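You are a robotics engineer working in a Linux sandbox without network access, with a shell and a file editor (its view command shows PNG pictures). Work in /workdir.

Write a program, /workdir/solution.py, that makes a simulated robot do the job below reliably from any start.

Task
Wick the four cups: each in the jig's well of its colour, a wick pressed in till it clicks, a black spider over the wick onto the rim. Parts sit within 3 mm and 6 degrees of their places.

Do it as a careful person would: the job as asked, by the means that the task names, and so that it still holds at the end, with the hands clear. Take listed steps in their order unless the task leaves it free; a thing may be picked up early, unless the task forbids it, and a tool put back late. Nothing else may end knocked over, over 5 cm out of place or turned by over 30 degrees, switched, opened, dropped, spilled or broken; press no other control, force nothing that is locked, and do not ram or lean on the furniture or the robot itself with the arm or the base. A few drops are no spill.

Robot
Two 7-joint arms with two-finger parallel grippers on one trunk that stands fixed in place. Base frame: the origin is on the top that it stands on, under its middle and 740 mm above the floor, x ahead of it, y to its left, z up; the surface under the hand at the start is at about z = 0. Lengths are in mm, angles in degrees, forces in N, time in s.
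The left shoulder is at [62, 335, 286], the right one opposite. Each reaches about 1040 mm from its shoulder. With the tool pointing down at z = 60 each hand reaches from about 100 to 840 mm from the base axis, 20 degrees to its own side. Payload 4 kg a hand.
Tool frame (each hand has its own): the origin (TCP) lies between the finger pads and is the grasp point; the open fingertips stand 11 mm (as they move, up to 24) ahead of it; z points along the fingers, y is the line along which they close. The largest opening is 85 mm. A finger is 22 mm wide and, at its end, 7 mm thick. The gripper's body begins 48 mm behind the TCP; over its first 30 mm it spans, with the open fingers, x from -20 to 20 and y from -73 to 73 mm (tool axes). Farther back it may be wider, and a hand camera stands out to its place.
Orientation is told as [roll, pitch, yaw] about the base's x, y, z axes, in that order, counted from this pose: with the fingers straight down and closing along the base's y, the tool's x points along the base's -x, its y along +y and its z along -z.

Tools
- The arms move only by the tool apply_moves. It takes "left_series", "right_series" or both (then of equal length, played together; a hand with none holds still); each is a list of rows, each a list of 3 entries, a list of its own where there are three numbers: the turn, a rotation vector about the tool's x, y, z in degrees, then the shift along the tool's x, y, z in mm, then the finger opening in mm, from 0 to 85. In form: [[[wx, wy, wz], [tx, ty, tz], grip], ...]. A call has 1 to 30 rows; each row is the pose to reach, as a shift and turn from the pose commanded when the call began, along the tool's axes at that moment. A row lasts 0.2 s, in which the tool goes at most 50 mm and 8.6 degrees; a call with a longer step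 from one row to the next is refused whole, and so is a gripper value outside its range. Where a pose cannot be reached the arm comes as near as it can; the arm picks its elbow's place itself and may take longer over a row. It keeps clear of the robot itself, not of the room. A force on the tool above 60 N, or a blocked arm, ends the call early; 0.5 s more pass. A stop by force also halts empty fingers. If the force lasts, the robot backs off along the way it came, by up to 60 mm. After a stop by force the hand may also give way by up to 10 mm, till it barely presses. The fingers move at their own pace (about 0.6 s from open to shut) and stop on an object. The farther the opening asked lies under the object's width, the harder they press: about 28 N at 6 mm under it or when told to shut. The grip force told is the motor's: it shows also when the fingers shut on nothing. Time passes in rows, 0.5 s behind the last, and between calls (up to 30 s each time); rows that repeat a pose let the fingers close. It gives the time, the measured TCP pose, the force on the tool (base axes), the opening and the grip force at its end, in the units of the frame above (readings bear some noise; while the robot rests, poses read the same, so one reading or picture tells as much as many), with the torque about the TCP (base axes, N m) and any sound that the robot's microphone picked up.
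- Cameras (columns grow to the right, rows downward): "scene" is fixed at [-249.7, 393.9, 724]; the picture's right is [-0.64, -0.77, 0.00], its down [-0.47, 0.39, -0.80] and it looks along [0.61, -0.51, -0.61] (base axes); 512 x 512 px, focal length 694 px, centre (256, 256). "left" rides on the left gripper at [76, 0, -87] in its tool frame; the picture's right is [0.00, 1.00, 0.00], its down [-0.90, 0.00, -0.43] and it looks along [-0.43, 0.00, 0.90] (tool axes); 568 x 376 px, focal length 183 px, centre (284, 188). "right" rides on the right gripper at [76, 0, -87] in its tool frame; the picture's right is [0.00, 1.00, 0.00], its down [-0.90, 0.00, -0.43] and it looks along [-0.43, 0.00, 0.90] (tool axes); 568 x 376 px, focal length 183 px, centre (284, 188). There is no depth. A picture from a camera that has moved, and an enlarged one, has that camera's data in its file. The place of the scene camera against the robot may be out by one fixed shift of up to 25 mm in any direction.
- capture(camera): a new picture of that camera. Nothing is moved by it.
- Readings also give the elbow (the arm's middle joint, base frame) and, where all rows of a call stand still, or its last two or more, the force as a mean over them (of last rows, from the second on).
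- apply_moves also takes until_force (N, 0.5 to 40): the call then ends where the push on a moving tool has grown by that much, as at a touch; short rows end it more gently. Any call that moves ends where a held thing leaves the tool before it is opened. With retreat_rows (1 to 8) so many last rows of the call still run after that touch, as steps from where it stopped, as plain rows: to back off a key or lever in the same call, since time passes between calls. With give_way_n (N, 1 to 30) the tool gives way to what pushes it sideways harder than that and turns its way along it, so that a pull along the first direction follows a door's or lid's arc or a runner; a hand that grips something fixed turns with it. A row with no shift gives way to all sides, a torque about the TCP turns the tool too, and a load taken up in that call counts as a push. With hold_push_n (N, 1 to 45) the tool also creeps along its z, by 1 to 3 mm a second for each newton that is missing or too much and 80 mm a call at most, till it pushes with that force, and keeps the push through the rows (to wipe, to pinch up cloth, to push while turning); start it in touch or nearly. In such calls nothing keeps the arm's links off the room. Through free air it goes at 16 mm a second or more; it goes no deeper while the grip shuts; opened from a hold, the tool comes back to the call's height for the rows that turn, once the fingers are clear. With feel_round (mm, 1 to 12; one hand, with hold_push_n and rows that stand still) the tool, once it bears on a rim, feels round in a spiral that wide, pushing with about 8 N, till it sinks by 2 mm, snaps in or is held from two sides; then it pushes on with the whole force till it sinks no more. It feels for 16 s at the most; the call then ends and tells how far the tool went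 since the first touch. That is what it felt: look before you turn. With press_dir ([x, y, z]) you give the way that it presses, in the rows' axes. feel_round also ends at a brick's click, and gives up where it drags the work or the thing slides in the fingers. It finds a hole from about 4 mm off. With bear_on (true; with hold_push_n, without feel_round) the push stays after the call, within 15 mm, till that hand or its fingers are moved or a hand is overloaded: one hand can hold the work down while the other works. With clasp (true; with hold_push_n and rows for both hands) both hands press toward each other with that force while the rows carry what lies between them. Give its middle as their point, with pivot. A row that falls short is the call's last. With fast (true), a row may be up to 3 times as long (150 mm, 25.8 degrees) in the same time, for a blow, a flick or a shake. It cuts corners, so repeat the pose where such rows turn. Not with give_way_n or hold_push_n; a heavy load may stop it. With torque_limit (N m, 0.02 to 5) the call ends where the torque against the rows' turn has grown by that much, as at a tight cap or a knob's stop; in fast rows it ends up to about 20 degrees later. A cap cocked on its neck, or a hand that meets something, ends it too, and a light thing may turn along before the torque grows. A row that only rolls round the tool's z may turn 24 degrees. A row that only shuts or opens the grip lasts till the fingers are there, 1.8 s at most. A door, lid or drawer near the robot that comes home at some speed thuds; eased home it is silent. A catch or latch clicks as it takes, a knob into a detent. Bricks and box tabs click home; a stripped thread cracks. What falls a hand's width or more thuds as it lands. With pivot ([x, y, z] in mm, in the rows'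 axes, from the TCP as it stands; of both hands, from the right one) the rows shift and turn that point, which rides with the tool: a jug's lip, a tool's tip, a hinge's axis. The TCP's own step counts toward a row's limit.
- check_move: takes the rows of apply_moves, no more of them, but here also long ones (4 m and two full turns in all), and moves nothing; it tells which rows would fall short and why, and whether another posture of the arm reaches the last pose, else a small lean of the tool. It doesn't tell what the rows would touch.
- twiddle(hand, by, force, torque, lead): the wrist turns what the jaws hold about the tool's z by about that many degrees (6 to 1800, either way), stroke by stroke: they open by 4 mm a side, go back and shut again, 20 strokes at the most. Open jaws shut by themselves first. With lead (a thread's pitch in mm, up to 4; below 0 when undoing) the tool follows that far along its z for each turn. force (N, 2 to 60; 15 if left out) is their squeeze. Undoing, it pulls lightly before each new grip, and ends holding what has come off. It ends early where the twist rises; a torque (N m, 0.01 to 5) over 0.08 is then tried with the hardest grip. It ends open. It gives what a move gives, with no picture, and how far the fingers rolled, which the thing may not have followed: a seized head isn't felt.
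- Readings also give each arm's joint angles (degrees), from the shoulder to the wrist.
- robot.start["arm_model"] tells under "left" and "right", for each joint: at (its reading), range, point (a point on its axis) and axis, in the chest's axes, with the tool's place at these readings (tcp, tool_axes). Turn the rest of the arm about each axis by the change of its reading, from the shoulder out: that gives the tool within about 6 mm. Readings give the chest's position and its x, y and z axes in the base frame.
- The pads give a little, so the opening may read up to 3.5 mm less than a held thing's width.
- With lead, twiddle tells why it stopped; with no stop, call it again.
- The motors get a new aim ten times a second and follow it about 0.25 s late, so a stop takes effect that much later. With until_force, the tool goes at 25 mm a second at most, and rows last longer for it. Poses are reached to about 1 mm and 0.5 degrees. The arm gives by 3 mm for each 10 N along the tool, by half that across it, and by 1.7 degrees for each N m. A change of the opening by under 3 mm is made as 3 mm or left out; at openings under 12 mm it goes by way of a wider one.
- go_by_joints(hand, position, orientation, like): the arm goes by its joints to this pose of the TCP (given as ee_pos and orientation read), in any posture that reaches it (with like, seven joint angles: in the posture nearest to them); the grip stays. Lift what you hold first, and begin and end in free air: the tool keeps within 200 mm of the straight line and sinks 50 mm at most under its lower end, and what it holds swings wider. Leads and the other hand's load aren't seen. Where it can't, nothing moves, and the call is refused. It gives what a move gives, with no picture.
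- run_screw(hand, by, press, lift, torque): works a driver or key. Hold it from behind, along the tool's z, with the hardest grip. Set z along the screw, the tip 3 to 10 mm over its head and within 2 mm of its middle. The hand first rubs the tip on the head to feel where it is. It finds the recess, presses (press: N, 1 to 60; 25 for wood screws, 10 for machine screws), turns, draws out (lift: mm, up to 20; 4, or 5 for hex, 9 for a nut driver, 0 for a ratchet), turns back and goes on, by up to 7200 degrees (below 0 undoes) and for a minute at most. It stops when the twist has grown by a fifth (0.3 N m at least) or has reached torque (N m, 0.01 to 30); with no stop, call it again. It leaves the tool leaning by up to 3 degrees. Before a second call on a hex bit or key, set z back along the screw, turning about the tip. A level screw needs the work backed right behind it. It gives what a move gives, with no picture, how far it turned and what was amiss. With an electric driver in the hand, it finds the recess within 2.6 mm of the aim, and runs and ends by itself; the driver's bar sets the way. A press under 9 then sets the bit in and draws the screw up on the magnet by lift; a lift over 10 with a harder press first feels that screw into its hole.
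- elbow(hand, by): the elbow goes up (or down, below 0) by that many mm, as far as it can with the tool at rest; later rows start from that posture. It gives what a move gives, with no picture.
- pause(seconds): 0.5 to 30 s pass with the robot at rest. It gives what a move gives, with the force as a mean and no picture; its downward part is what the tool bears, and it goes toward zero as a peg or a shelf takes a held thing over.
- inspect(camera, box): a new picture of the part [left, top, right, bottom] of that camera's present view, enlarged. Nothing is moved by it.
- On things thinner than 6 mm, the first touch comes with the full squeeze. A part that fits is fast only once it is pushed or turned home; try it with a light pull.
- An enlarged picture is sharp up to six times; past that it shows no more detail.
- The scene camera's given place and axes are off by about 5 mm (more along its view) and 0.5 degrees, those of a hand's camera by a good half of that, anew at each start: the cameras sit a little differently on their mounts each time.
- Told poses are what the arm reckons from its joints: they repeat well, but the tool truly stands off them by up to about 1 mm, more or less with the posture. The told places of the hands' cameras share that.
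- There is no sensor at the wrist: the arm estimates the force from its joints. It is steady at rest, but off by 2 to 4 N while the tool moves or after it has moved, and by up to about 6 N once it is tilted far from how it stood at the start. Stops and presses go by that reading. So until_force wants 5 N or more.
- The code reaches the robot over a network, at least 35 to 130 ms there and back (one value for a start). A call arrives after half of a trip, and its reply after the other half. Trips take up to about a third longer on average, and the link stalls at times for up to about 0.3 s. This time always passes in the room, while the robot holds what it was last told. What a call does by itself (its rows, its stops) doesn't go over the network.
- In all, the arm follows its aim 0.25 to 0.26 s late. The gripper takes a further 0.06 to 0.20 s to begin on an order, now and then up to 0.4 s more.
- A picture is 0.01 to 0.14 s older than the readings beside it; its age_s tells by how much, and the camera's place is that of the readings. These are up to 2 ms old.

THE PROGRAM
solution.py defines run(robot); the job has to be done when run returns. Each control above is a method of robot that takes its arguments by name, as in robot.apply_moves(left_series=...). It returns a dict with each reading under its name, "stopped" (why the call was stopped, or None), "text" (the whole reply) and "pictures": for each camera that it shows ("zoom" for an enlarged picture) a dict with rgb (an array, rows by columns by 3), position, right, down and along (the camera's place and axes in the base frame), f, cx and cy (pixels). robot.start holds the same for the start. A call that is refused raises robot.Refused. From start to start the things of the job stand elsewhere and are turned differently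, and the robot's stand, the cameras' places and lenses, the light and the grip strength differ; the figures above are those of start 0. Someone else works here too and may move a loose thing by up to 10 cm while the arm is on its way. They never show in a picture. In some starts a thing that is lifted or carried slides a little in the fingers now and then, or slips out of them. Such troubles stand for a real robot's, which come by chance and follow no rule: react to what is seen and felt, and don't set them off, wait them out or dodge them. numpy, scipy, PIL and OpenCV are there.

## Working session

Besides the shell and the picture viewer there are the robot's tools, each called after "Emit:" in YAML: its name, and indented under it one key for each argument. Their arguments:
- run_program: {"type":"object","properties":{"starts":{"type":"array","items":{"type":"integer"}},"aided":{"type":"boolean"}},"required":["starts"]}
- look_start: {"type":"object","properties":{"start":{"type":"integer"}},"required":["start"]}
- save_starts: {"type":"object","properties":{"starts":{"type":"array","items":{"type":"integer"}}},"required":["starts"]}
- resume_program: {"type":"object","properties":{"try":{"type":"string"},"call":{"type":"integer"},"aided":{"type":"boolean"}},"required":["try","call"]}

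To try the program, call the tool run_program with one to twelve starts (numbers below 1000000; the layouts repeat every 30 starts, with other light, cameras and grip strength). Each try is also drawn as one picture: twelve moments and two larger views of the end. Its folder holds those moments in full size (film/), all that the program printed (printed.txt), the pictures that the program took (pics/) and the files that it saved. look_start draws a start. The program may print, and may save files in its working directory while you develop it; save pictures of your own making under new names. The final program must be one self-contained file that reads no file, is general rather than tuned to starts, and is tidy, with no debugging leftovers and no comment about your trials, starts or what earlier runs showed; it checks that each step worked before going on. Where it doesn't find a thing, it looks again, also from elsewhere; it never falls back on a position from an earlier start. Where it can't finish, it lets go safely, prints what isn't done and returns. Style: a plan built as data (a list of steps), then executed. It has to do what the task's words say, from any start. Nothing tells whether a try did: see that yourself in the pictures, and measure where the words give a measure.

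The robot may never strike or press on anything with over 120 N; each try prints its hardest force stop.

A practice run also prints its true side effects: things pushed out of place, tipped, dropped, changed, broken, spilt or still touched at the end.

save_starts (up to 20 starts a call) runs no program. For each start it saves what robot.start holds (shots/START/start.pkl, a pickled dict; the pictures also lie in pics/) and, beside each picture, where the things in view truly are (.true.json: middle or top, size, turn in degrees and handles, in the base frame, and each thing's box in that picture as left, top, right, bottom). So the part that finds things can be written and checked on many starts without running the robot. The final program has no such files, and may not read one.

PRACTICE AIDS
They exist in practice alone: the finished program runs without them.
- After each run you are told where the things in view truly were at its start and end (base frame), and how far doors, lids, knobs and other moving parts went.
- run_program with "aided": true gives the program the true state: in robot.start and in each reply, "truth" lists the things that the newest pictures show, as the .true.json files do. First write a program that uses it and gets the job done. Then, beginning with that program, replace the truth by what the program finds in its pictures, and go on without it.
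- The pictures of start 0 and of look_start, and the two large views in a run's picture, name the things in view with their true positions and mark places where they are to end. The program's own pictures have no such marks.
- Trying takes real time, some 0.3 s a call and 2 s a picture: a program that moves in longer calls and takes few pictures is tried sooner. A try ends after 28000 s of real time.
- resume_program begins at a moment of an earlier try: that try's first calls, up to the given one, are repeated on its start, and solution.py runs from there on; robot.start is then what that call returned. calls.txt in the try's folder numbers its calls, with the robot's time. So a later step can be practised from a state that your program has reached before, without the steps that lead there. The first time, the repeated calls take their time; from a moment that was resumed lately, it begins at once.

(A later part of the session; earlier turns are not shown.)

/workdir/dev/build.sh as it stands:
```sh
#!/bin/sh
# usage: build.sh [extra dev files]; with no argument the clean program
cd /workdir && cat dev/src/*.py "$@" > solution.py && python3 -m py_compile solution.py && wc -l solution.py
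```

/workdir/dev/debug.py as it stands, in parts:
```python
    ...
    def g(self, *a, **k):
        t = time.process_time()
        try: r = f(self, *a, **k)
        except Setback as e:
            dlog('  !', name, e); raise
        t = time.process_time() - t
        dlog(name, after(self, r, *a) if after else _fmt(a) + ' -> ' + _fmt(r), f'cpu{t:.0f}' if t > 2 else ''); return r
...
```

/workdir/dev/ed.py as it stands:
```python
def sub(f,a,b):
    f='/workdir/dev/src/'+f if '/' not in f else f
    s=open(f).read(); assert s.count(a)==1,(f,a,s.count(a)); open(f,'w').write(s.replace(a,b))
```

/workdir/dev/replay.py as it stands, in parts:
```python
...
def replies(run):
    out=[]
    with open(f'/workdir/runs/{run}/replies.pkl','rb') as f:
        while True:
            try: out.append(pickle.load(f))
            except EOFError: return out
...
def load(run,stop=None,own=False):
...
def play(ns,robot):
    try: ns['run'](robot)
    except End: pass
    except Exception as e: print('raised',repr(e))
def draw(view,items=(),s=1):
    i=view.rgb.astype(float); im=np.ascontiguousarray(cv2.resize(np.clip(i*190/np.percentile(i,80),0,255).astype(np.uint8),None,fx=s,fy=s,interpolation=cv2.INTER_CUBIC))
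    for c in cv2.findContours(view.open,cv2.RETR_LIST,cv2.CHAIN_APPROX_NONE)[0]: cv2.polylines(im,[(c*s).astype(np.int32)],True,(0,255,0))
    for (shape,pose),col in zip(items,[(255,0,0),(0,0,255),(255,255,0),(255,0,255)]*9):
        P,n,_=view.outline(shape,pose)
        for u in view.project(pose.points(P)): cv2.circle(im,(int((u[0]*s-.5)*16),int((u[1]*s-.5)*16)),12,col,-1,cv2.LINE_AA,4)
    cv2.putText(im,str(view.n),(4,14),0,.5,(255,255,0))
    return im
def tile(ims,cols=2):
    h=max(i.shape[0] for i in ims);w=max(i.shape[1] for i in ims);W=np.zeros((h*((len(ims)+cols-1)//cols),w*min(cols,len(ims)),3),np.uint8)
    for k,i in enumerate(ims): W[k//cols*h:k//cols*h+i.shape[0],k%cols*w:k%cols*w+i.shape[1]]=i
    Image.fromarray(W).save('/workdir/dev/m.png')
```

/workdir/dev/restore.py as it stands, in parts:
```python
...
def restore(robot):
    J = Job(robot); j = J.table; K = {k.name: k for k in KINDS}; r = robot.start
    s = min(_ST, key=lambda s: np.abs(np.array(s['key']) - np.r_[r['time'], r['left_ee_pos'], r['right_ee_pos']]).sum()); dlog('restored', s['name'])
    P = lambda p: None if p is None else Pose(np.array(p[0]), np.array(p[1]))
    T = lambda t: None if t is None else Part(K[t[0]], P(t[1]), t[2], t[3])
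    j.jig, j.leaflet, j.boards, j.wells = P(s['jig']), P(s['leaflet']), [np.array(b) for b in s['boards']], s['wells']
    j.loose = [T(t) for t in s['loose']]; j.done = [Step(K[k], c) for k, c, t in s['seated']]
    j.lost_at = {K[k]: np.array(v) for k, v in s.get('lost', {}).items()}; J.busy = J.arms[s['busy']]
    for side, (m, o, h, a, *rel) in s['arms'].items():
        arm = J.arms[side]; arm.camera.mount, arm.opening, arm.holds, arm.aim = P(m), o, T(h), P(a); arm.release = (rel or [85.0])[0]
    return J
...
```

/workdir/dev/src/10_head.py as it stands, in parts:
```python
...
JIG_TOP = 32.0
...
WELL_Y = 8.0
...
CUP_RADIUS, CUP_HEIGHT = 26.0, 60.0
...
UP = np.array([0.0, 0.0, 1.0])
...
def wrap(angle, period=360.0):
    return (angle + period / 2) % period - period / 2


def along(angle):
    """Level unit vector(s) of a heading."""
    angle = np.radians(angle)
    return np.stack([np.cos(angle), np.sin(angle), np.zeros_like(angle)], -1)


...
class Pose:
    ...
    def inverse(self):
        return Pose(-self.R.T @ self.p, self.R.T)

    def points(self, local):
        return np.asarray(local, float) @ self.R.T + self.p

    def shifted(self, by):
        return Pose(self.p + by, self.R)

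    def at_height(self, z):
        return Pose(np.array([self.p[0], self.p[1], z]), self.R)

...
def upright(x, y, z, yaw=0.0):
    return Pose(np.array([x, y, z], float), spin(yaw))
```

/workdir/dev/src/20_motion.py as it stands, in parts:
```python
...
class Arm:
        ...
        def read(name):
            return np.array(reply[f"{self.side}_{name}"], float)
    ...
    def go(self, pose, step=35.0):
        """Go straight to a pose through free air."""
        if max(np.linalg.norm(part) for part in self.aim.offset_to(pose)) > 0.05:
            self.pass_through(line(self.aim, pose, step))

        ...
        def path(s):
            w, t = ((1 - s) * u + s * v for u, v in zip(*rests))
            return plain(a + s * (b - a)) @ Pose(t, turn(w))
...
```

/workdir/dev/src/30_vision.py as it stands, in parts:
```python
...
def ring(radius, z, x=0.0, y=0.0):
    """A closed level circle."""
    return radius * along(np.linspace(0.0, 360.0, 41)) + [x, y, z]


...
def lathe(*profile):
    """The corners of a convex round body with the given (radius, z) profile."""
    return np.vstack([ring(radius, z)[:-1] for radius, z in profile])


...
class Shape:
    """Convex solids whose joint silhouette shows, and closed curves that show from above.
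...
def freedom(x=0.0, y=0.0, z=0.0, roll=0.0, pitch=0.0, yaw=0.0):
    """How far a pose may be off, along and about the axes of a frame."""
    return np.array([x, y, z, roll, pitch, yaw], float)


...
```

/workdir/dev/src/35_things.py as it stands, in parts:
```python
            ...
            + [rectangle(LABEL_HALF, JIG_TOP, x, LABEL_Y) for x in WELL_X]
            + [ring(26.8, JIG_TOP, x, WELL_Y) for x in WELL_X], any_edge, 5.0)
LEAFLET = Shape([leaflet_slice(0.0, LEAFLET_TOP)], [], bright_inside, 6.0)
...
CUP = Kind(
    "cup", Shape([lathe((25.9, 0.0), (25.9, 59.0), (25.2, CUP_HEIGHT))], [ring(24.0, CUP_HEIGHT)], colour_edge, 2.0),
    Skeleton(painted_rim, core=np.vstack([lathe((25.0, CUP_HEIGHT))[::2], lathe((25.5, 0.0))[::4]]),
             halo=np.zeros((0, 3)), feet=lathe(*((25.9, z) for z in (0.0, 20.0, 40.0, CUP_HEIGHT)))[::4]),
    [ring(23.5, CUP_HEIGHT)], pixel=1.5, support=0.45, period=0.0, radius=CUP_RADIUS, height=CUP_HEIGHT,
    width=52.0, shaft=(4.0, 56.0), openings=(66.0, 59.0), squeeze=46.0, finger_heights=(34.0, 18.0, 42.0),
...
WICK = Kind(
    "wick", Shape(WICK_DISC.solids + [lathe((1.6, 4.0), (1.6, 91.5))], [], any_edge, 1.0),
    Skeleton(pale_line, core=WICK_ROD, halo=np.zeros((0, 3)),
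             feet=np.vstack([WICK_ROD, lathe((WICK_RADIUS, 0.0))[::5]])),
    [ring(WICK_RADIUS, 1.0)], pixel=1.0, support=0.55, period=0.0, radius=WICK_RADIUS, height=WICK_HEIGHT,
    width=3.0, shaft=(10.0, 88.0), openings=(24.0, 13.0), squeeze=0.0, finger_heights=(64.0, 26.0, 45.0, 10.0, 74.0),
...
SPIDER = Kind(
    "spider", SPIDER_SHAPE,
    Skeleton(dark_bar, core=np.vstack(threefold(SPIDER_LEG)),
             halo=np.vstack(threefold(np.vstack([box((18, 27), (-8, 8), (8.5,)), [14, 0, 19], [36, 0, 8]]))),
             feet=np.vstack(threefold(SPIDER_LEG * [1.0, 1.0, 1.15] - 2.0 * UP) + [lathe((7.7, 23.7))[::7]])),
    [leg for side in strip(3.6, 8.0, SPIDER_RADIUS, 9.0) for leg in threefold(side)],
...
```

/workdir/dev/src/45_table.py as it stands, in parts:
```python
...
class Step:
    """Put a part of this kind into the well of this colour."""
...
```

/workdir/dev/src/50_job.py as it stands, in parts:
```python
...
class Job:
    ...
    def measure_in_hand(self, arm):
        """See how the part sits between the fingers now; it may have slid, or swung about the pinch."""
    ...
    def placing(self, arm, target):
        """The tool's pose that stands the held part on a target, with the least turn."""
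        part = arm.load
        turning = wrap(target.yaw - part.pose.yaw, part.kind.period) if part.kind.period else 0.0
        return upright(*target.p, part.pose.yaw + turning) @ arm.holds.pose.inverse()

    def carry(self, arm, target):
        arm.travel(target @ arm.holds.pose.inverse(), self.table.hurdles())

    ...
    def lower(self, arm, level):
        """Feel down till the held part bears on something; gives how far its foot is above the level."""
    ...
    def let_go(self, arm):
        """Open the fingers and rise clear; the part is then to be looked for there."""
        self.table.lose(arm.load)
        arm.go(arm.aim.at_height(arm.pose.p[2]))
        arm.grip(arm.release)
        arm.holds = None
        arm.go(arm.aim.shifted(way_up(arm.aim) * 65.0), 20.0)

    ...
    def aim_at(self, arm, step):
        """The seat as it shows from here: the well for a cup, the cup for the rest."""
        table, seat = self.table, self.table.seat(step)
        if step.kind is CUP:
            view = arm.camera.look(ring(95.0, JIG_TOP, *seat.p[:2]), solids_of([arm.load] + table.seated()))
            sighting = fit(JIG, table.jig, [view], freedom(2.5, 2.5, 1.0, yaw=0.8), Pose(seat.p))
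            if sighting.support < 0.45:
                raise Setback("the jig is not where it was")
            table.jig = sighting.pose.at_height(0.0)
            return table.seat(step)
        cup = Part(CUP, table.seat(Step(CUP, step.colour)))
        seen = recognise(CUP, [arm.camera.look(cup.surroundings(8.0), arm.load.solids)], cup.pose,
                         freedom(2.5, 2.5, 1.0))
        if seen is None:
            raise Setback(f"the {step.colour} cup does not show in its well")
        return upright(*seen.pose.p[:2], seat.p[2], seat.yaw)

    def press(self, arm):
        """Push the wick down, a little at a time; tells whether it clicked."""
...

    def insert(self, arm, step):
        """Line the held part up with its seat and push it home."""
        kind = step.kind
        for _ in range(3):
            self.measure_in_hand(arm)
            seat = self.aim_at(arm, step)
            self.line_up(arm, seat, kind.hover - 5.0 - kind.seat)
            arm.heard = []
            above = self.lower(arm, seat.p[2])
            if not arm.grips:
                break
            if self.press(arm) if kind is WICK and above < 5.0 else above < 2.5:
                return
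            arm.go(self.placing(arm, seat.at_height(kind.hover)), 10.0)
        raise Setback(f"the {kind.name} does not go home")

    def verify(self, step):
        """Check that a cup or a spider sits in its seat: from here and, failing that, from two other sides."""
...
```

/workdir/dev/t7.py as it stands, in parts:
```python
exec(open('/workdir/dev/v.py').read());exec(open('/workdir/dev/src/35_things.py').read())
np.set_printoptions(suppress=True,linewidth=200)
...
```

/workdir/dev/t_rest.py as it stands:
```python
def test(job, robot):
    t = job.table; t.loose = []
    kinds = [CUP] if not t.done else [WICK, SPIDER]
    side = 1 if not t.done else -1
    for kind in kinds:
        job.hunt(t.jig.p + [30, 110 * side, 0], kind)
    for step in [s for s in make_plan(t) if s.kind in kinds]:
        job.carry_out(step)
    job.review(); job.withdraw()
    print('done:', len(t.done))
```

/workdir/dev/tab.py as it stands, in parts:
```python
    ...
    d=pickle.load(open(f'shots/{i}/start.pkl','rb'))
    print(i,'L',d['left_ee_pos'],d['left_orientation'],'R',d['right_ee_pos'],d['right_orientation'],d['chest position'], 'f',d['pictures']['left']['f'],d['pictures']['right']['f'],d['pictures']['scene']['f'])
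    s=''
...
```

View /workdir/dev/m.png

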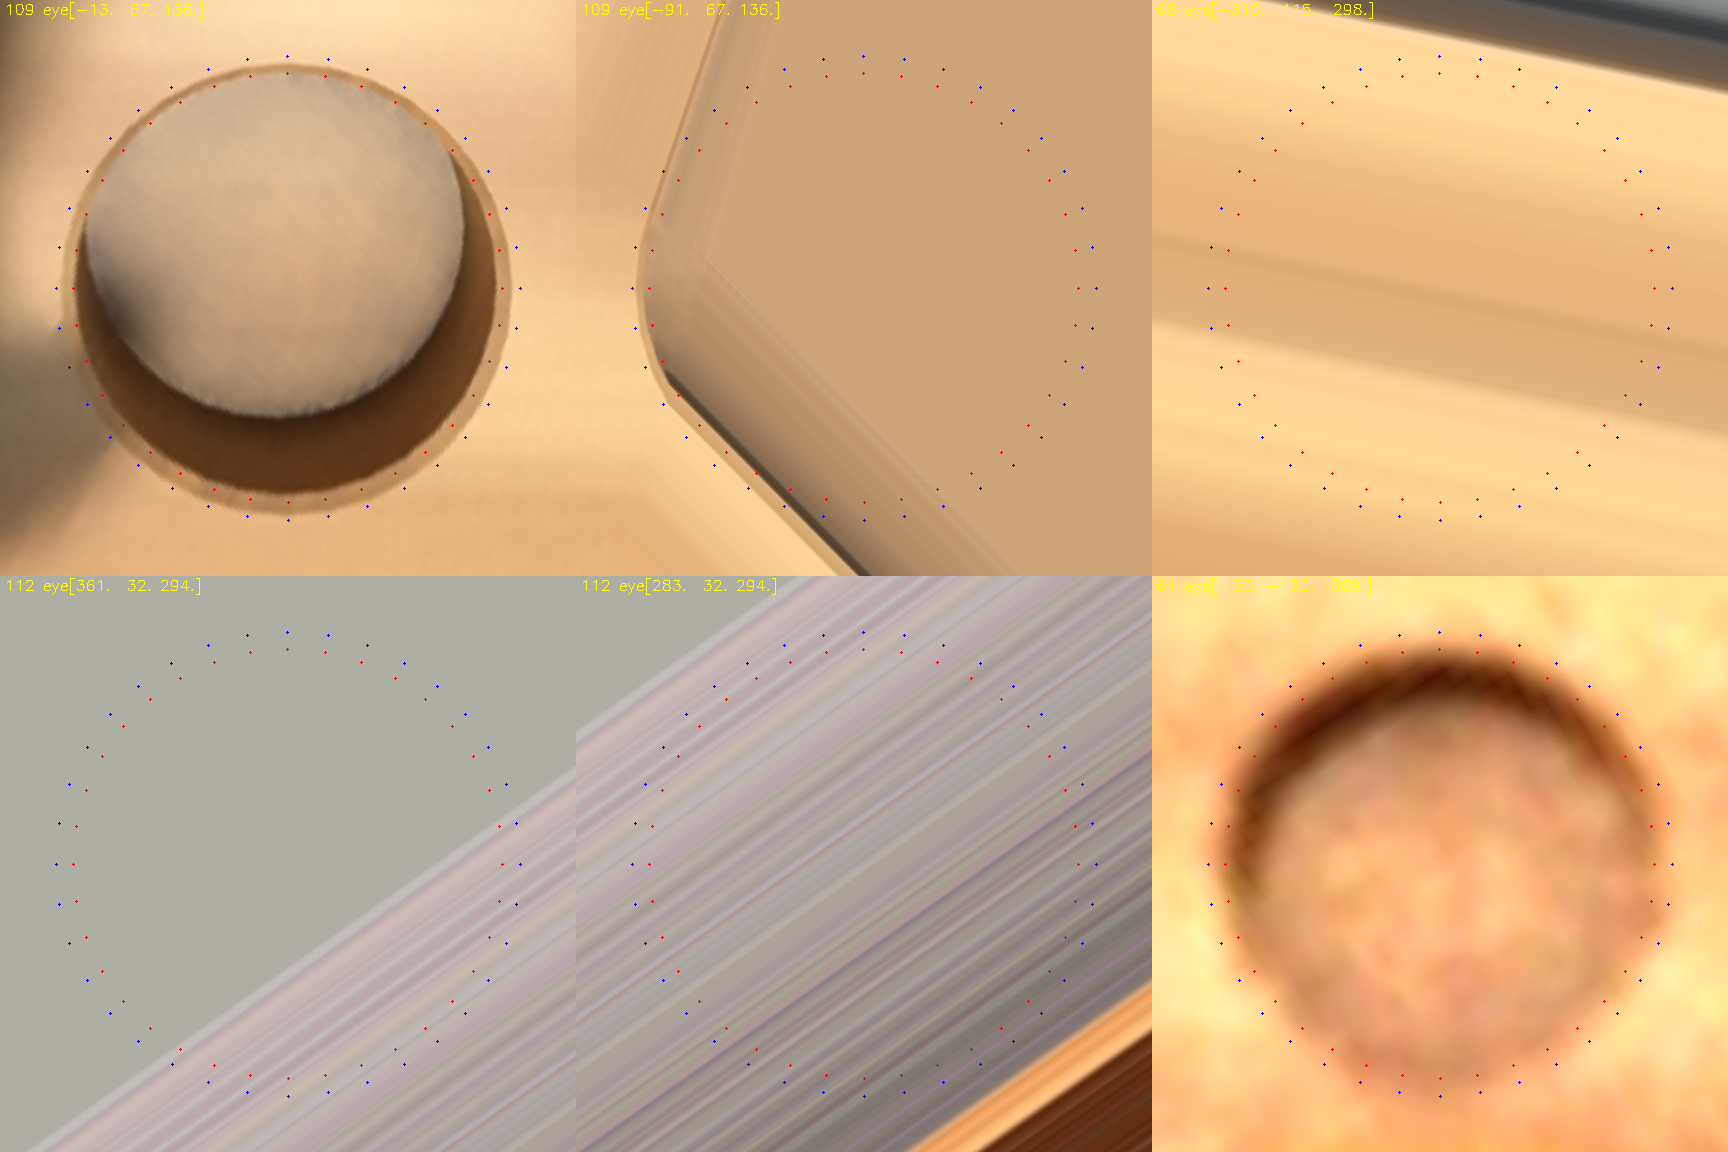

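```bash
cd /workdir && cat > dev/h5.py <<'EOF'
import sys;sys.path.insert(0,'/workdir/dev')
from replay import *
for run,stop in (('036_start105',320),('036_start3',400)):
    ns,r=load(run,stop=stop,own=True); g=ns; rec=[]
    f0=ns['fit']
    def f1(shape,guess,views,leeway,frame=None):
        s=f0(shape,guess,views,leeway,frame)
        if shape is ns['CUP'].shape and ns['JOB'].busy.holds and abs(leeway[1]-.7)<.01:
            out=[]
            for prof in ([(25.9,0)],[(24.4,0),(25.9,1.5)],[(23.9,0),(25.9,2.)],[(23,0),(25.1,.9),(25.9,3.)],[(22,0),(24.8,1.2),(25.9,4.)]):
                for top in ([(25.9,59),(25.2,60)],):
                    sh=g['Shape']([g['lathe'](*prof,*top)],shape.marks,shape.contrast,2.)
                    t=f0(sh,guess,views,leeway,frame); w,d=ns['JOB'].busy.pose.inverse().R@(t.pose.R[:,2]-guess.R[:,2])*57,ns['JOB'].busy.pose.inverse().R@(t.pose.p-guess.p)
                    out.append(f'{t.support:.2f} {d[0]:4.1f} {d[2]:4.1f} {w[0]:4.1f}')
            print(run,ns['_T']['n'],' | '.join(out))
        if shape is ns['JIG'] and leeway[0]==2.5:
            out=[]
            for rings in ([(26.8,32)],[(28.1,32)],[(28.1,32),(26.45,30.4)],[(28.0,32),(26.5,30.5)],[(28.4,32),(26.4,30)]):
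                sh=g['Shape']([],shape.marks[:5]+[g['ring'](a,b,x,8) for x in g['WELL_X'] for a,b in rings],shape.contrast,5.)
                t=f0(sh,guess,views,leeway,frame)
                p=t.pose.points(guess.inverse().points(frame.p))
                out.append(f'{t.support:.2f} {np.round(p,1)}')
            print('   jig',' | '.join(out))
        return s
    ns['fit']=f1; play(ns,r)
EOF
python3 dev/h5.py
```

```text
036_start105 107 0.80  0.4 -0.2  0.1 | 0.84  1.1 -0.7 -0.2 | 0.83  1.4 -0.8 -0.3 | 0.79  1.7 -1.1 -0.5 | 0.73  2.2 -1.4 -0.7
   jig 0.71 [233.7 119.5  14.3] | 0.87 [233.5 119.8  14.2] | 0.83 [233.5 119.8  14.2] | 0.82 [233.6 119.8  14.2] | 0.78 [233.5 119.8  14.2]
036_start105 145 0.85 -0.4 -0.4  0.2 | 0.87  0.1 -0.6 -0.1 | 0.87  0.3 -0.7 -0.2 | 0.81  0.7 -0.9 -0.4 | 0.76  1.2 -1.2 -0.7
   jig 0.83 [ 233.7 -114.5   14. ] | 0.87 [ 233.6 -114.3   14.1] | 0.83 [ 233.7 -114.4   14. ] | 0.82 [ 233.6 -114.4   14. ] | 0.80 [ 233.7 -114.3   14. ]
036_start105 188 0.76 -0.4 -0.3  1.0 | 0.81  0.5 -0.9  0.3 | 0.80  0.8 -1.0  0.2 | 0.79  1.1 -1.3  0.1 | 0.73  1.6 -1.6 -0.1
   jig 0.80 [235.  -37.1  15.8] | 0.70 [235.1 -37.3  15.9] | 0.64 [235.1 -35.6  15.9] | 0.62 [234.1 -36.3  14.6] | 0.64 [235.1 -35.5  16. ]
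036_start105 199 0.69  0.6 -0.3 -1.6 | 0.75  1.5 -1.0 -1.8 | 0.75  1.8 -1.2 -2.0 | 0.73  2.0 -1.4 -2.1 | 0.70  2.6 -1.8 -2.3
   jig 0.79 [234.4 -37.1  15.4] | 0.74 [234.4 -35.6  15.4] | 0.70 [234.4 -37.1  15.6] | 0.70 [234.4 -36.9  15.6] | 0.70 [234.5 -37.2  15.6]
036_start105 211 0.57  0.2 -0.0 -2.1 | 0.65  1.5 -1.4 -2.4 | 0.64  1.9 -1.7 -2.4 | 0.62  2.0 -1.8 -2.5 | 0.60  2.5 -1.5 -3.1
   jig 0.79 [234.6 -36.9  15.5] | 0.71 [234.6 -37.2  15.8] | 0.68 [234.6 -37.   15.8] | 0.68 [234.5 -36.9  15.7] | 0.68 [234.6 -37.   15.8]
With the cup for the orange well: the cup does not go home.
036_start105 270 0.88 -0.2  0.9  0.2 | 0.92  0.3  0.7 -0.2 | 0.92  0.5  0.6 -0.3 | 0.88  0.8  0.5 -0.5 | 0.83  1.1  0.4 -0.7
   jig 0.86 [233.9 -36.3  13.9] | 0.87 [233.8 -36.1  14.1] | 0.83 [233.8 -36.2  13.9] | 0.83 [233.8 -36.2  14. ] | 0.80 [233.8 -36.3  13.8]
036_start105 306 0.84  0.4 -0.7 -0.0 | 0.87  1.0 -1.0 -0.4 | 0.87  1.2 -1.1 -0.5 | 0.84  1.6 -1.3 -0.7 | 0.79  2.0 -1.5 -0.9
   jig 0.85 [233.9  41.4  14.1] | 0.89 [233.9  41.7  14.3] | 0.84 [233.9  41.6  14.2] | 0.84 [233.9  41.6  14.2] | 0.79 [233.9  41.6  14. ]
036_start3 174 0.70  0.3  0.0 -0.0 | 0.73  1.0 -0.4 -0.3 | 0.73  1.2 -0.5 -0.4 | 0.71  1.6 -0.8 -0.6 | 0.68  2.0 -1.0 -0.9
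   jig 0.75 [169.1 -46.8  13.9] | 0.75 [169.1 -46.7  14.1] | 0.73 [169.1 -46.7  14. ] | 0.73 [169.1 -46.8  14. ] | 0.72 [169.1 -46.7  14. ]
With the cup for the purple well: the left hand: stopped in row 9 (left hand): the held thing left the tool; the commanded pose is now the measured one.
036_start3 342 0.79 -0.1  0.4  0.5 | 0.79  0.5  0.2  0.2 | 0.79  0.7  0.1  0.1 | 0.76  1.1 -0.2 -0.2 | 0.73  1.5 -0.4 -0.4
   jig 0.66 [295.3 149.8  14.9] | 0.73 [295.3 150.2  14.2] | 0.71 [295.4 150.3  14. ] | 0.72 [295.4 150.3  14. ] | 0.68 [295.4 150.3  14.2]
```

```bash
cd /workdir && python3 - <<'EOF'
exec(open('/workdir/dev/ed.py').read())
f='35_things.py'
sub(f,"ring(26.8, JIG_TOP, x, WELL_Y)","ring(28.0, JIG_TOP, x, WELL_Y)")
sub(f,'''    "cup", Shape([lathe((25.9, 0.0), (25.9, 59.0), (25.2, CUP_HEIGHT))], [ring(24.0, CUP_HEIGHT)], colour_edge, 2.0),
''','''    "cup", Shape([lathe((24.4, 0.0), (25.9, 1.5), (25.9, 59.0), (25.2, CUP_HEIGHT))], [ring(24.0, CUP_HEIGHT)],
                 colour_edge, 2.0),
''')
f='50_job.py'
sub(f,"freedom(2.5, 2.5, 1.0, yaw=0.8)","freedom(2.5, 2.5, 0.5, yaw=0.8)")
sub(f,'''        """Line the held part up with its seat and push it home."""
        kind = step.kind
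        for _ in range(3):
            self.measure_in_hand(arm)
            seat = self.aim_at(arm, step)
''','''        """Line the held part up with its seat and push it home; if it catches, try a little to each side."""
        kind = step.kind
        for aside in [np.zeros(3), *1.2 * along(arm.pose.yaw + np.array([180.0, 60.0, -60.0]))]:
            self.measure_in_hand(arm)
            seat = self.aim_at(arm, step).shifted(aside)
''')
EOF
cat > dev/t_ins.py <<'EOF'
def test(job, robot):
    arm = job.busy; step = Step(CUP, 'orange'); seat = job.table.seat(step)
    job.carry(arm, (seat @ upright(0, 0, 0, -60)).at_height(CUP.hover))
    job.insert(arm, step); job.let_go(arm); job.verify(step)
    print(open('dev.log').read())
EOF
python3 dev/snap.py dev/t_ins.py 036_start105:184
```

```text
1829 solution.py
```

Emit:
resume_program:
  try: "036_start105"
  call: 184

```text
start 105: the program ran to its end; ended at 219 s after 18 calls; force stops 0; side effects: none; picture: runs/038_start105/film.png
truly, at the start (base frame, mm): wicking jig middle [225.0, 3.0, 16.0], turned -90.0 degrees; candle cup middle [249.0, 246.0, 38.0], turned -91.0 degrees; wick spider middle [263.0, -282.0, 20.0], turned 172.0 degrees; candle cup middle [338.0, 333.0, 38.0], turned -91.0 degrees; wick spider middle [244.0, -368.0, 20.0], turned -90.0 degrees; candle cup middle [250.0, 334.0, 38.0], turned -91.0 degrees; wick spider middle [336.0, -286.0, 20.0], turned -90.0 degrees; candle cup middle [337.0, 245.0, 38.0], turned -91.0 degrees; wick spider middle [358.0, -367.0, 20.0], turned -116.0 degrees; stiff wick middle [218.0, -217.0, 54.0], turned -90.0 degrees; stiff wick middle [266.0, -217.0, 54.0], turned -90.0 degrees; stiff wick middle [314.0, -217.0,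 54.0], turned -90.0 degrees; stiff wick middle [362.0, -217.0, 54.0], turned -90.0 degrees; wicking leaflet middle [564.0, 26.0, 133.0], turned -92.0 degrees; wick board middle [290.0, -302.0, 4.0], turned -90.0 degrees; cup board middle [293.0, 289.0, 4.0], turned -91.0 degrees
truly, at the end (base frame, mm): wicking jig middle [225.0, 3.0, 16.0], turned -90.0 degrees; candle cup middle [234.0, 120.0, 44.0], turned -106.0 degrees; wick spider middle [263.0, -282.0, 20.0], turned 172.0 degrees; candle cup middle [338.0, 333.0, 38.0], turned -91.0 degrees; wick spider middle [244.0, -368.0, 20.0], turned -90.0 degrees; candle cup middle [234.0, -37.0, 44.0], turned -151.0 degrees; wick spider middle [336.0, -286.0, 20.0], turned -90.0 degrees; candle cup middle [233.0, -115.0, 44.0], turned -135.0 degrees; wick spider middle [358.0, -367.0, 20.0], turned -116.0 degrees; stiff wick middle [218.0, -217.0, 54.0], turned -90.0 degrees; stiff wick middle [266.0, -217.0, 54.0], turned -90.0 degrees; stiff wick middle [314.0, -217.0, 54.0], turned -90.0 degrees; stiff wick middle [362.0, -217.0, 54.0], turned -90.0 degrees; wick board middle [290.0, -302.0, 4.0], turned -90.0 degrees; wicking leaflet middle [564.0, 26.0, 133.0], turned -92.0 degrees; cup board middle [293.0, 289.0, 4.0], turned -91.0 degrees
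 198.7 p002 restored 036_start105:184
 207.8 p006 in hand shift [ 0.9 -0.7 -0.4] turn [-0.3  0.2 -0. ]
 209.0 p008 aim_at [234.7 -36.9  14. ] yaw0.0 
 215.8 p014 lower above -0.5 F[-0.5  1.7 -0.3] 
 219.3 p018 is_home True the cup for the orange well orange cup@[234.1 -36.9  14.2] yaw0 lean0.1 s0.71 seat [234.7 -36.9  14. ] yaw0.0
```

```bash
cd /workdir && ls dev/src runs | tail -8 && python3 - <<'EOF'
import sys;sys.path.insert(0,'dev')
from replay import *
ims=[]
for run,stop in (('012_start104',583),('012_start106',564),('012_start17',532)):
    ns,r=load(run,stop=stop,own=True);play(ns,r)
    V=ns['VIEWS'];ks=sorted(V)[-3:]
    ims+=[draw(V[k],[],1) for k in ks]
    print(run,ks)
    for n,name,kw,rep in replies(run)[stop-11:stop]:
        if 'right_ee_pos' in rep: print(n,name,rep['right_ee_pos'],rep['right_orientation'],rep['right_force'],rep['right_torque'],rep['right_width'],rep.get('heard'))
tile(ims,3)
EOF
```

```text
032_start5
033_start22
034_start27
035_start9
036_start105
036_start3
037_start105
038_start105
With the cup for the purple well: the left hand: stopped in row 9 (left hand): the held thing left the tool; the commanded pose is now the measured one.
012_start104 [570, 572, 582]
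573 apply_moves [232.6, -80.3, 156.9] [0.5, -12.4, -89.7] [0.4, 1.0, 1.2] [0.05, 0.01, 0.02] 15.1 None
574 pause [232.5, -80.5, 156.8] [0.5, -12.4, -89.7] [0.3, 0.9, 1.2] [0.04, 0.0, 0.02] 15.1 None
575 apply_moves [233.1, -81.0, 155.5] [0.5, -12.4, -89.7] [0.3, 2.0, 1.1] [0.03, 0.06, -0.02] 15.1 None
576 pause [233.0, -80.9, 155.6] [0.5, -12.4, -89.7] [0.4, 2.0, 1.1] [0.04, 0.04, -0.04] 15.1 None
577 apply_moves [233.0, -80.9, 155.6] [0.5, -12.4, -89.7] [0.3, 2.0, 1.1] [0.03, 0.05, -0.07] 15.1 None
578 apply_moves [233.0, -82.0, 105.1] [0.5, -12.5, -89.7] [-0.7, 1.4, 1.1] [-0.14, -0.12, -0.07] 14.8 None
579 apply_moves [233.0, -82.0, 105.0] [0.5, -12.5, -89.7] [-0.8, 1.6, 0.6] [-0.16, -0.13, -0.07] 30.0 None
580 apply_moves [232.9, -82.3, 170.2] [0.5, -12.3, -89.7] [-0.4, 1.0, -1.3] [-0.11, 0.01, -0.14] 30.0 None
581 pause [233.0, -82.3, 170.2] [0.5, -12.5, -89.7] [-0.4, 1.0, -1.0] [-0.08, 0.03, -0.14] 30.0 None
012_start106 [551, 553, 563]
554 apply_moves [246.8, 108.9, 154.9] [0.2, -6.5, -74.3] [-2.8, 0.1, 0.6] [-0.08, -0.5, -0.05] 15.3 None
555 pause [246.9, 109.1, 155.0] [0.2, -6.5, -74.3] [-2.8, 0.1, 0.4] [-0.1, -0.52, -0.06] 15.3 None
556 apply_moves [246.9, 109.0, 155.0] [0.2, -6.5, -74.3] [-2.9, 0.0, 0.6] [-0.08, -0.52, -0.06] 15.3 None
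557 pause [246.9, 109.1, 155.0] [0.2, -6.5, -74.3] [-2.8, 0.1, 0.5] [-0.08, -0.51, -0.06] 15.3 None
558 apply_moves [246.3, 109.9, 156.3] [0.2, -6.5, -74.3] [-1.7, -0.3, -0.7] [-0.04, -0.37, -0.08] 15.3 None
559 apply_moves [247.2, 109.0, 104.1] [0.2, -6.6, -74.2] [-0.1, 0.3, 1.5] [-0.14, -0.13, 0.02] 14.7 None
560 apply_moves [246.6, 110.0, 103.7] [0.2, -6.6, -74.2] [-1.2, -0.6, 0.3] [0.07, -0.33, 0.06] 30.0 None
561 apply_moves [246.7, 109.3, 169.5] [0.2, -6.5, -74.2] [-0.9, -0.6, -1.1] [-0.03, -0.27, -0.07] 30.0 None
562 pause [246.6, 109.4, 169.1] [0.2, -6.6, -74.2] [-1.1, -0.2, -1.1] [-0.09, -0.29, -0.07] 30.0 None
012_start17 [520, 522, 531]
521 pause [354.3, -59.1, 160.2] [-0.1, -8.1, -141.3] [0.3, 0.6, 0.4] [-0.18, -0.03, 0.05] 15.8 None
523 apply_moves [354.4, -60.1, 155.3] [-0.1, -8.5, -140.8] [0.0, 0.6, -0.8] [-0.2, 0.04, 0.15] 15.8 None
524 pause [354.6, -60.0, 155.6] [-0.1, -8.5, -140.8] [0.0, 0.6, -0.9] [-0.2, 0.03, 0.12] 15.8 None
525 apply_moves [355.2, -61.0, 155.8] [-0.1, -8.5, -140.8] [-0.1, 1.2, -0.5] [-0.32, 0.07, 0.1] 15.8 None
526 pause [355.2, -61.0, 155.7] [-0.1, -8.6, -140.8] [-0.2, 1.2, -0.5] [-0.28, 0.07, 0.08] 15.8 None
527 apply_moves [355.6, -60.7, 105.1] [-0.1, -8.5, -140.8] [1.3, 0.9, 0.0] [-0.3, 0.36, -0.16] 15.5 None
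528 apply_moves [355.6, -60.7, 105.0] [-0.1, -8.5, -140.8] [1.2, 1.2, -0.6] [-0.28, 0.38, -0.16] 29.5 None
529 apply_moves [354.9, -61.3, 170.5] [0.0, -8.5, -140.8] [0.3, 1.7, -0.9] [-0.4, 0.21, -0.17] 29.5 None
530 pause [354.8, -61.3, 170.3] [0.0, -8.5, -140.8] [0.3, 1.6, -0.9] [-0.39, 0.22, -0.19] 29.5 None
```

View /workdir/dev/m.png

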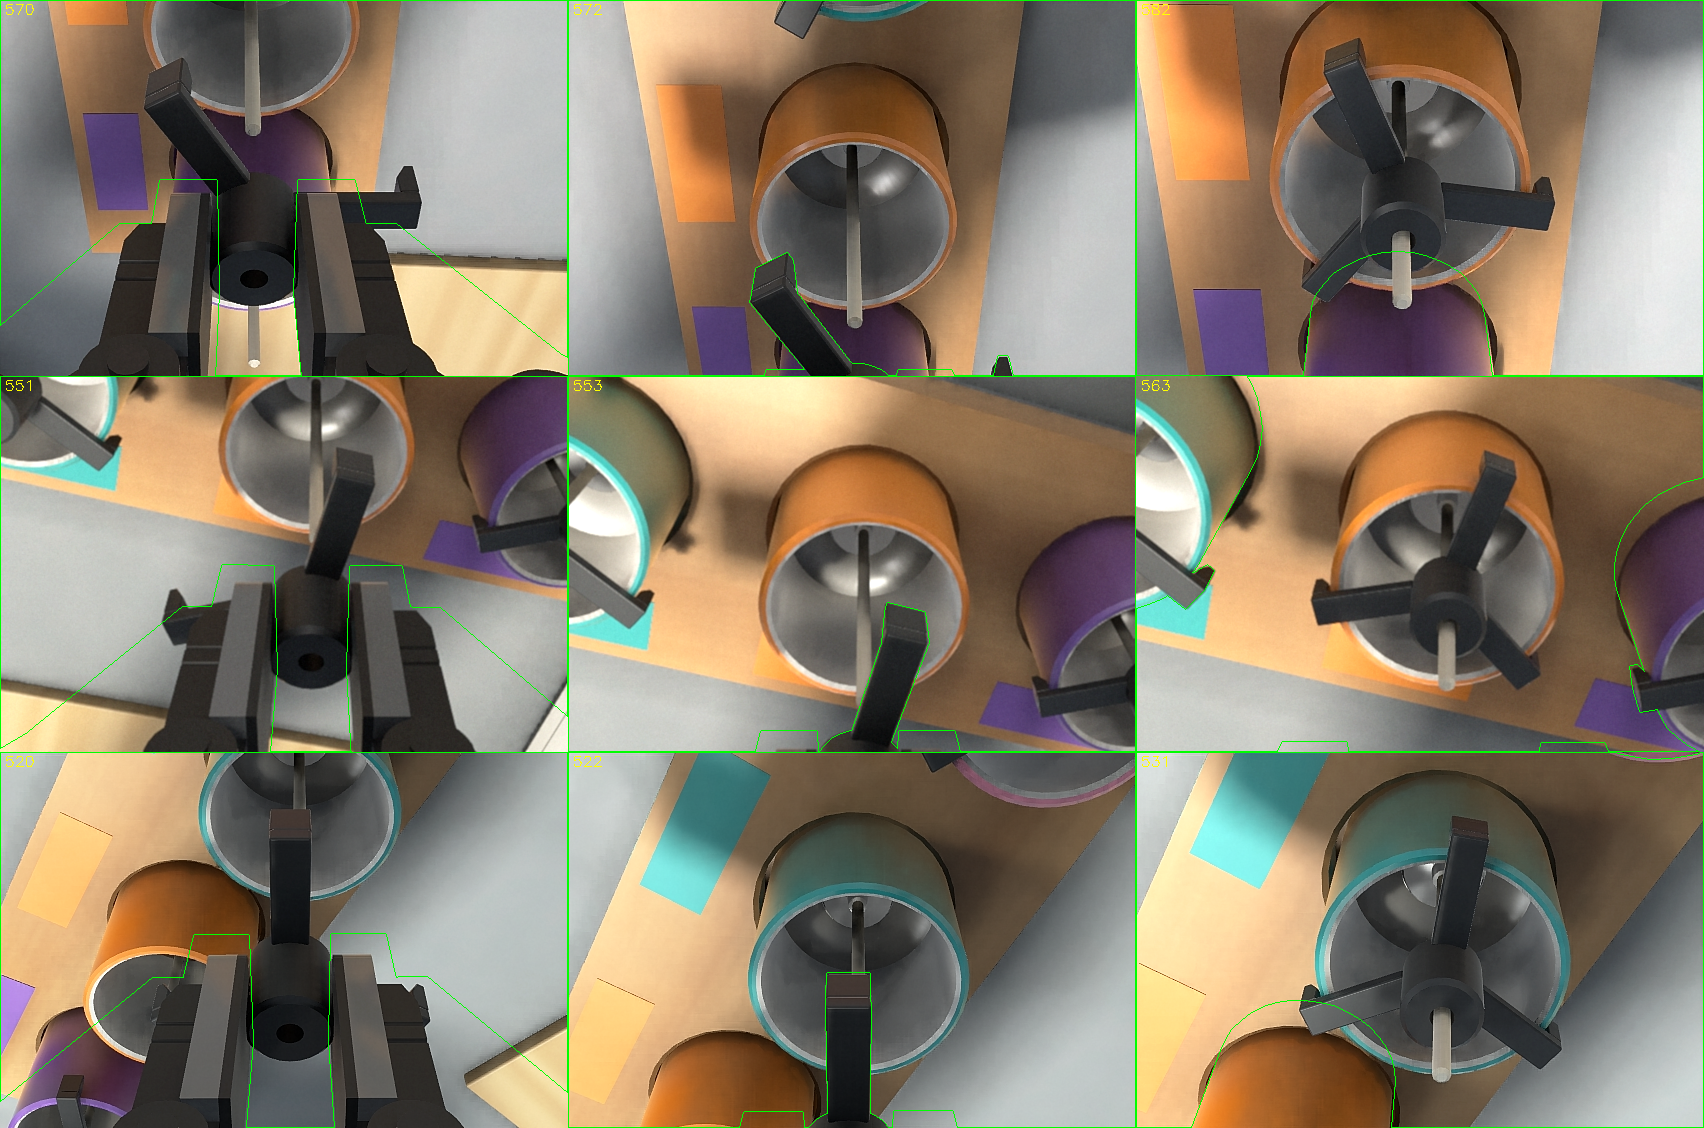

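```bash
cd /workdir && python3 - <<'EOF'
exec(open('/workdir/dev/ed.py').read())
f='50_job.py'
sub(f,'''    def insert(self, arm, step):
''','''    def straighten(self, arm, seat):
        """A spider may roll between the fingers on its way down: ease it up, turn it back and lower it again."""
        self.measure_in_hand(arm)
        if abs(wrap(arm.load.pose.yaw - seat.yaw, SPIDER.period)) > 2.0:
            arm.go(arm.pose.shifted(UP * 3.0))
            arm.go(self.placing(arm, seat.shifted(UP * 3.0)))
            self.lower(arm, seat.p[2])

    def insert(self, arm, step):
''')
sub(f,'''            if self.press(arm) if kind is WICK and above < 5.0 else above < 2.5:
                return
''','''            if self.press(arm) if kind is WICK and above < 5.0 else above < 2.5:
                if kind is SPIDER:
                    self.straighten(arm, seat)
                return
''')
EOF
python3 dev/snap.py dev/t_rest.py 013_start0:381 013_start2:399 013_start8:382 013_start11:403 013_start20:393 013_start23:376 014_start1:189 014_start5:174 014_start9:180 014_start12:194 014_start22:189 014_start27:205
```

```text
1844 solution.py
```

Emit:
resume_program:
  try: "014_start27"
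  call: 205

```text
start 27: the program ran to its end; ended at 652 s after 384 calls; force stops 0; side effects: none; picture: runs/039_start27/film.png
truly, at the start (base frame, mm): wicking jig middle [275.0, -47.0, 16.0], turned -90.0 degrees; candle cup middle [278.0, 200.0, 38.0], turned -83.0 degrees; wick spider middle [305.0, -333.0, 20.0], turned -94.0 degrees; candle cup middle [355.0, 298.0, 38.0], turned -83.0 degrees; wick spider middle [292.0, -406.0, 20.0], turned 172.0 degrees; candle cup middle [268.0, 287.0, 38.0], turned -83.0 degrees; wick spider middle [397.0, -338.0, 20.0], turned -94.0 degrees; candle cup middle [365.0, 210.0, 38.0], turned -83.0 degrees; wick spider middle [392.0, -420.0, 20.0], turned -94.0 degrees; stiff wick middle [283.0, -262.0, 54.0], turned -94.0 degrees; stiff wick middle [331.0, -265.0, 54.0], turned -94.0 degrees; stiff wick middle [379.0, -268.0, 54.0], turned -94.0 degrees; stiff wick middle [427.0, -271.0, 54.0], turned -94.0 degrees; wicking leaflet middle [593.0, -29.0, 133.0], turned -88.0 degrees; wick board middle [350.0, -351.0, 4.0], turned -94.0 degrees; cup board middle [317.0, 249.0, 4.0], turned -83.0 degrees
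truly, at the end (base frame, mm): wicking jig middle [275.0, -47.0, 16.0], turned -90.0 degrees; candle cup middle [283.0, 70.0, 44.0], turned -109.0 degrees; wick spider middle [305.0, -333.0, 20.0], turned -94.0 degrees; candle cup middle [283.0, -8.0, 44.0], turned 161.0 degrees; wick spider middle [292.0, -406.0, 20.0], turned 172.0 degrees; candle cup middle [282.0, -86.0, 44.0], turned 68.0 degrees; wick spider middle [397.0, -338.0, 20.0], turned -94.0 degrees; candle cup middle [283.0, -164.0, 44.0], turned -57.0 degrees; wick spider middle [392.0, -420.0, 20.0], turned -94.0 degrees; stiff wick middle [283.0, -262.0, 54.0], turned -94.0 degrees; stiff wick middle [283.0, -232.0, 10.0], turned -122.0 degrees; stiff wick middle [328.0, -236.0, 10.0], turned 92.0 degrees; stiff wick middle [378.0, -298.0, 14.0], turned -58.0 degrees; wick board middle [350.0, -351.0, 4.0], turned -94.0 degrees; cup board middle [316.0, 249.0, 4.0], turned -83.0 degrees
done: 4
```

Emit:
resume_program:
  try: "013_start2"
  call: 399

```text
start 2: the program ran to its end; ended at 892 s after 304 calls; force stops 0; side effects: none; picture: runs/040_start2/film.png
truly, at the start (base frame, mm): wicking jig middle [256.0, 130.0, 16.0], turned -14.0 degrees; candle cup middle [240.0, 363.0, 38.0], turned -100.0 degrees; wick spider middle [265.0, -190.0, 20.0], turned 21.0 degrees; candle cup middle [342.0, 434.0, 38.0], turned -100.0 degrees; wick spider middle [244.0, -268.0, 20.0], turned -90.0 degrees; candle cup middle [255.0, 449.0, 38.0], turned -100.0 degrees; wick spider middle [336.0, -186.0, 20.0], turned -90.0 degrees; candle cup middle [327.0, 348.0, 38.0], turned -100.0 degrees; wick spider middle [336.0, -268.0, 20.0], turned -90.0 degrees; stiff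 wick middle [218.0, -117.0, 54.0], turned -90.0 degrees; stiff wick middle [266.0, -117.0, 54.0], turned -90.0 degrees; stiff wick middle [314.0, -117.0, 54.0], turned -90.0 degrees; stiff wick middle [362.0, -117.0, 54.0], turned -90.0 degrees; wicking leaflet middle [543.0, 105.0, 133.0], turned -92.0 degrees; cup board middle [291.0, 398.0, 4.0], turned -100.0 degrees; wick board middle [290.0, -202.0, 4.0], turned -90.0 degrees
truly, at the end (base frame, mm): wicking jig middle [256.0, 130.0, 16.0], turned -14.0 degrees; candle cup middle [145.0, 166.0, 44.0], turned 171.0 degrees; wick spider middle [214.0, 144.0, 79.0], turned 116.0 degrees; candle cup middle [220.0, 147.0, 44.0], turned -159.0 degrees; wick spider middle [309.0, -147.0, 20.0], turned -65.0 degrees; candle cup middle [296.0, 128.0, 44.0], turned -174.0 degrees; wick spider middle [182.0, 148.0, 47.0], turned -97.0 degrees; candle cup middle [371.0, 109.0, 44.0], turned -144.0 degrees; wick spider middle [380.0, 96.0, 79.0], turned -18.0 degrees; stiff wick middle [313.0, 8.0, 6.0], turned -69.0 degrees; stiff wick middle [335.0, -240.0, 14.0], turned -117.0 degrees; stiff wick middle [316.0, -6.0, 7.0], turned 167.0 degrees; stiff wick middle [371.0, 109.0, 66.0], turned -60.0 degrees; wick board middle [290.0, -202.0, 4.0], turned -90.0 degrees; wicking leaflet middle [543.0, 105.0, 133.0], turned -92.0 degrees
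out of reach.
With the wick for the teal well: the left hand: out of reach.
While looking about: the left hand: out of reach.
While looking about: the left hand: out of reach.
With the wick for the orange well: the left hand: out of reach.
While looking about: the left hand: out of reach.
While looking about: the left hand: out of reach.
With the wick for the orange well: the left hand: out of reach.
While looking about: the left hand: out of reach.
While looking about: the left hand: out of reach.
With the wick for the orange well: the left hand: out of reach.
While looking about: the left hand: out of reach.
While looking about: the left hand: out of reach.
With the wick for the orange well: the left hand: out of reach.
While looking about: the left hand: out of reach.
While looking about: the left hand: out of reach.
With the wick for the orange well: the left hand: out of reach.
While looking about: the left hand: out of reach.
While looking about: the left hand: out of reach.
With the wick for the orange well: the left hand: out of reach.
While looking about: the left hand: out of reach.
While looking about: the left hand: out of reach.
With the wick for the purple well: the left hand: out of reach.
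While looking about: the left hand: out of reach.
While looking about: the left hand: out of reach.
With the wick for the purple well: the left hand: out of reach.
While looking about: the left hand: out of reach.
While looking about: the left hand: out of reach.
With the wick for the purple well: the left hand: out of reach.
While looking about: the left hand: out of reach.
While looking about: the left hand: out of reach.
With the wick for the purple well: the left hand: out of reach.
While looking about: the left hand: out of reach.
While looking about: the left hand: out of reach.
With the wick for the purple well: the left hand: out of reach.
While looking about: the left hand: out of reach.
While looking about: the left hand: out of reach.
With the wick for the purple well: the left hand: out of reach.
While looking about: the left hand: out of reach.
While looking about: the left hand: out of reach.
While looking about: the left hand: out of reach.
While looking about: the left hand: out of reach.
While looking about: the left hand: out of reach.
While looking about: the left hand: out of reach.
While looking about: the left hand: out of reach.
While looking about: the left hand: out of reach.
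While withdrawing: the left hand: out of reach.
done: 4
```

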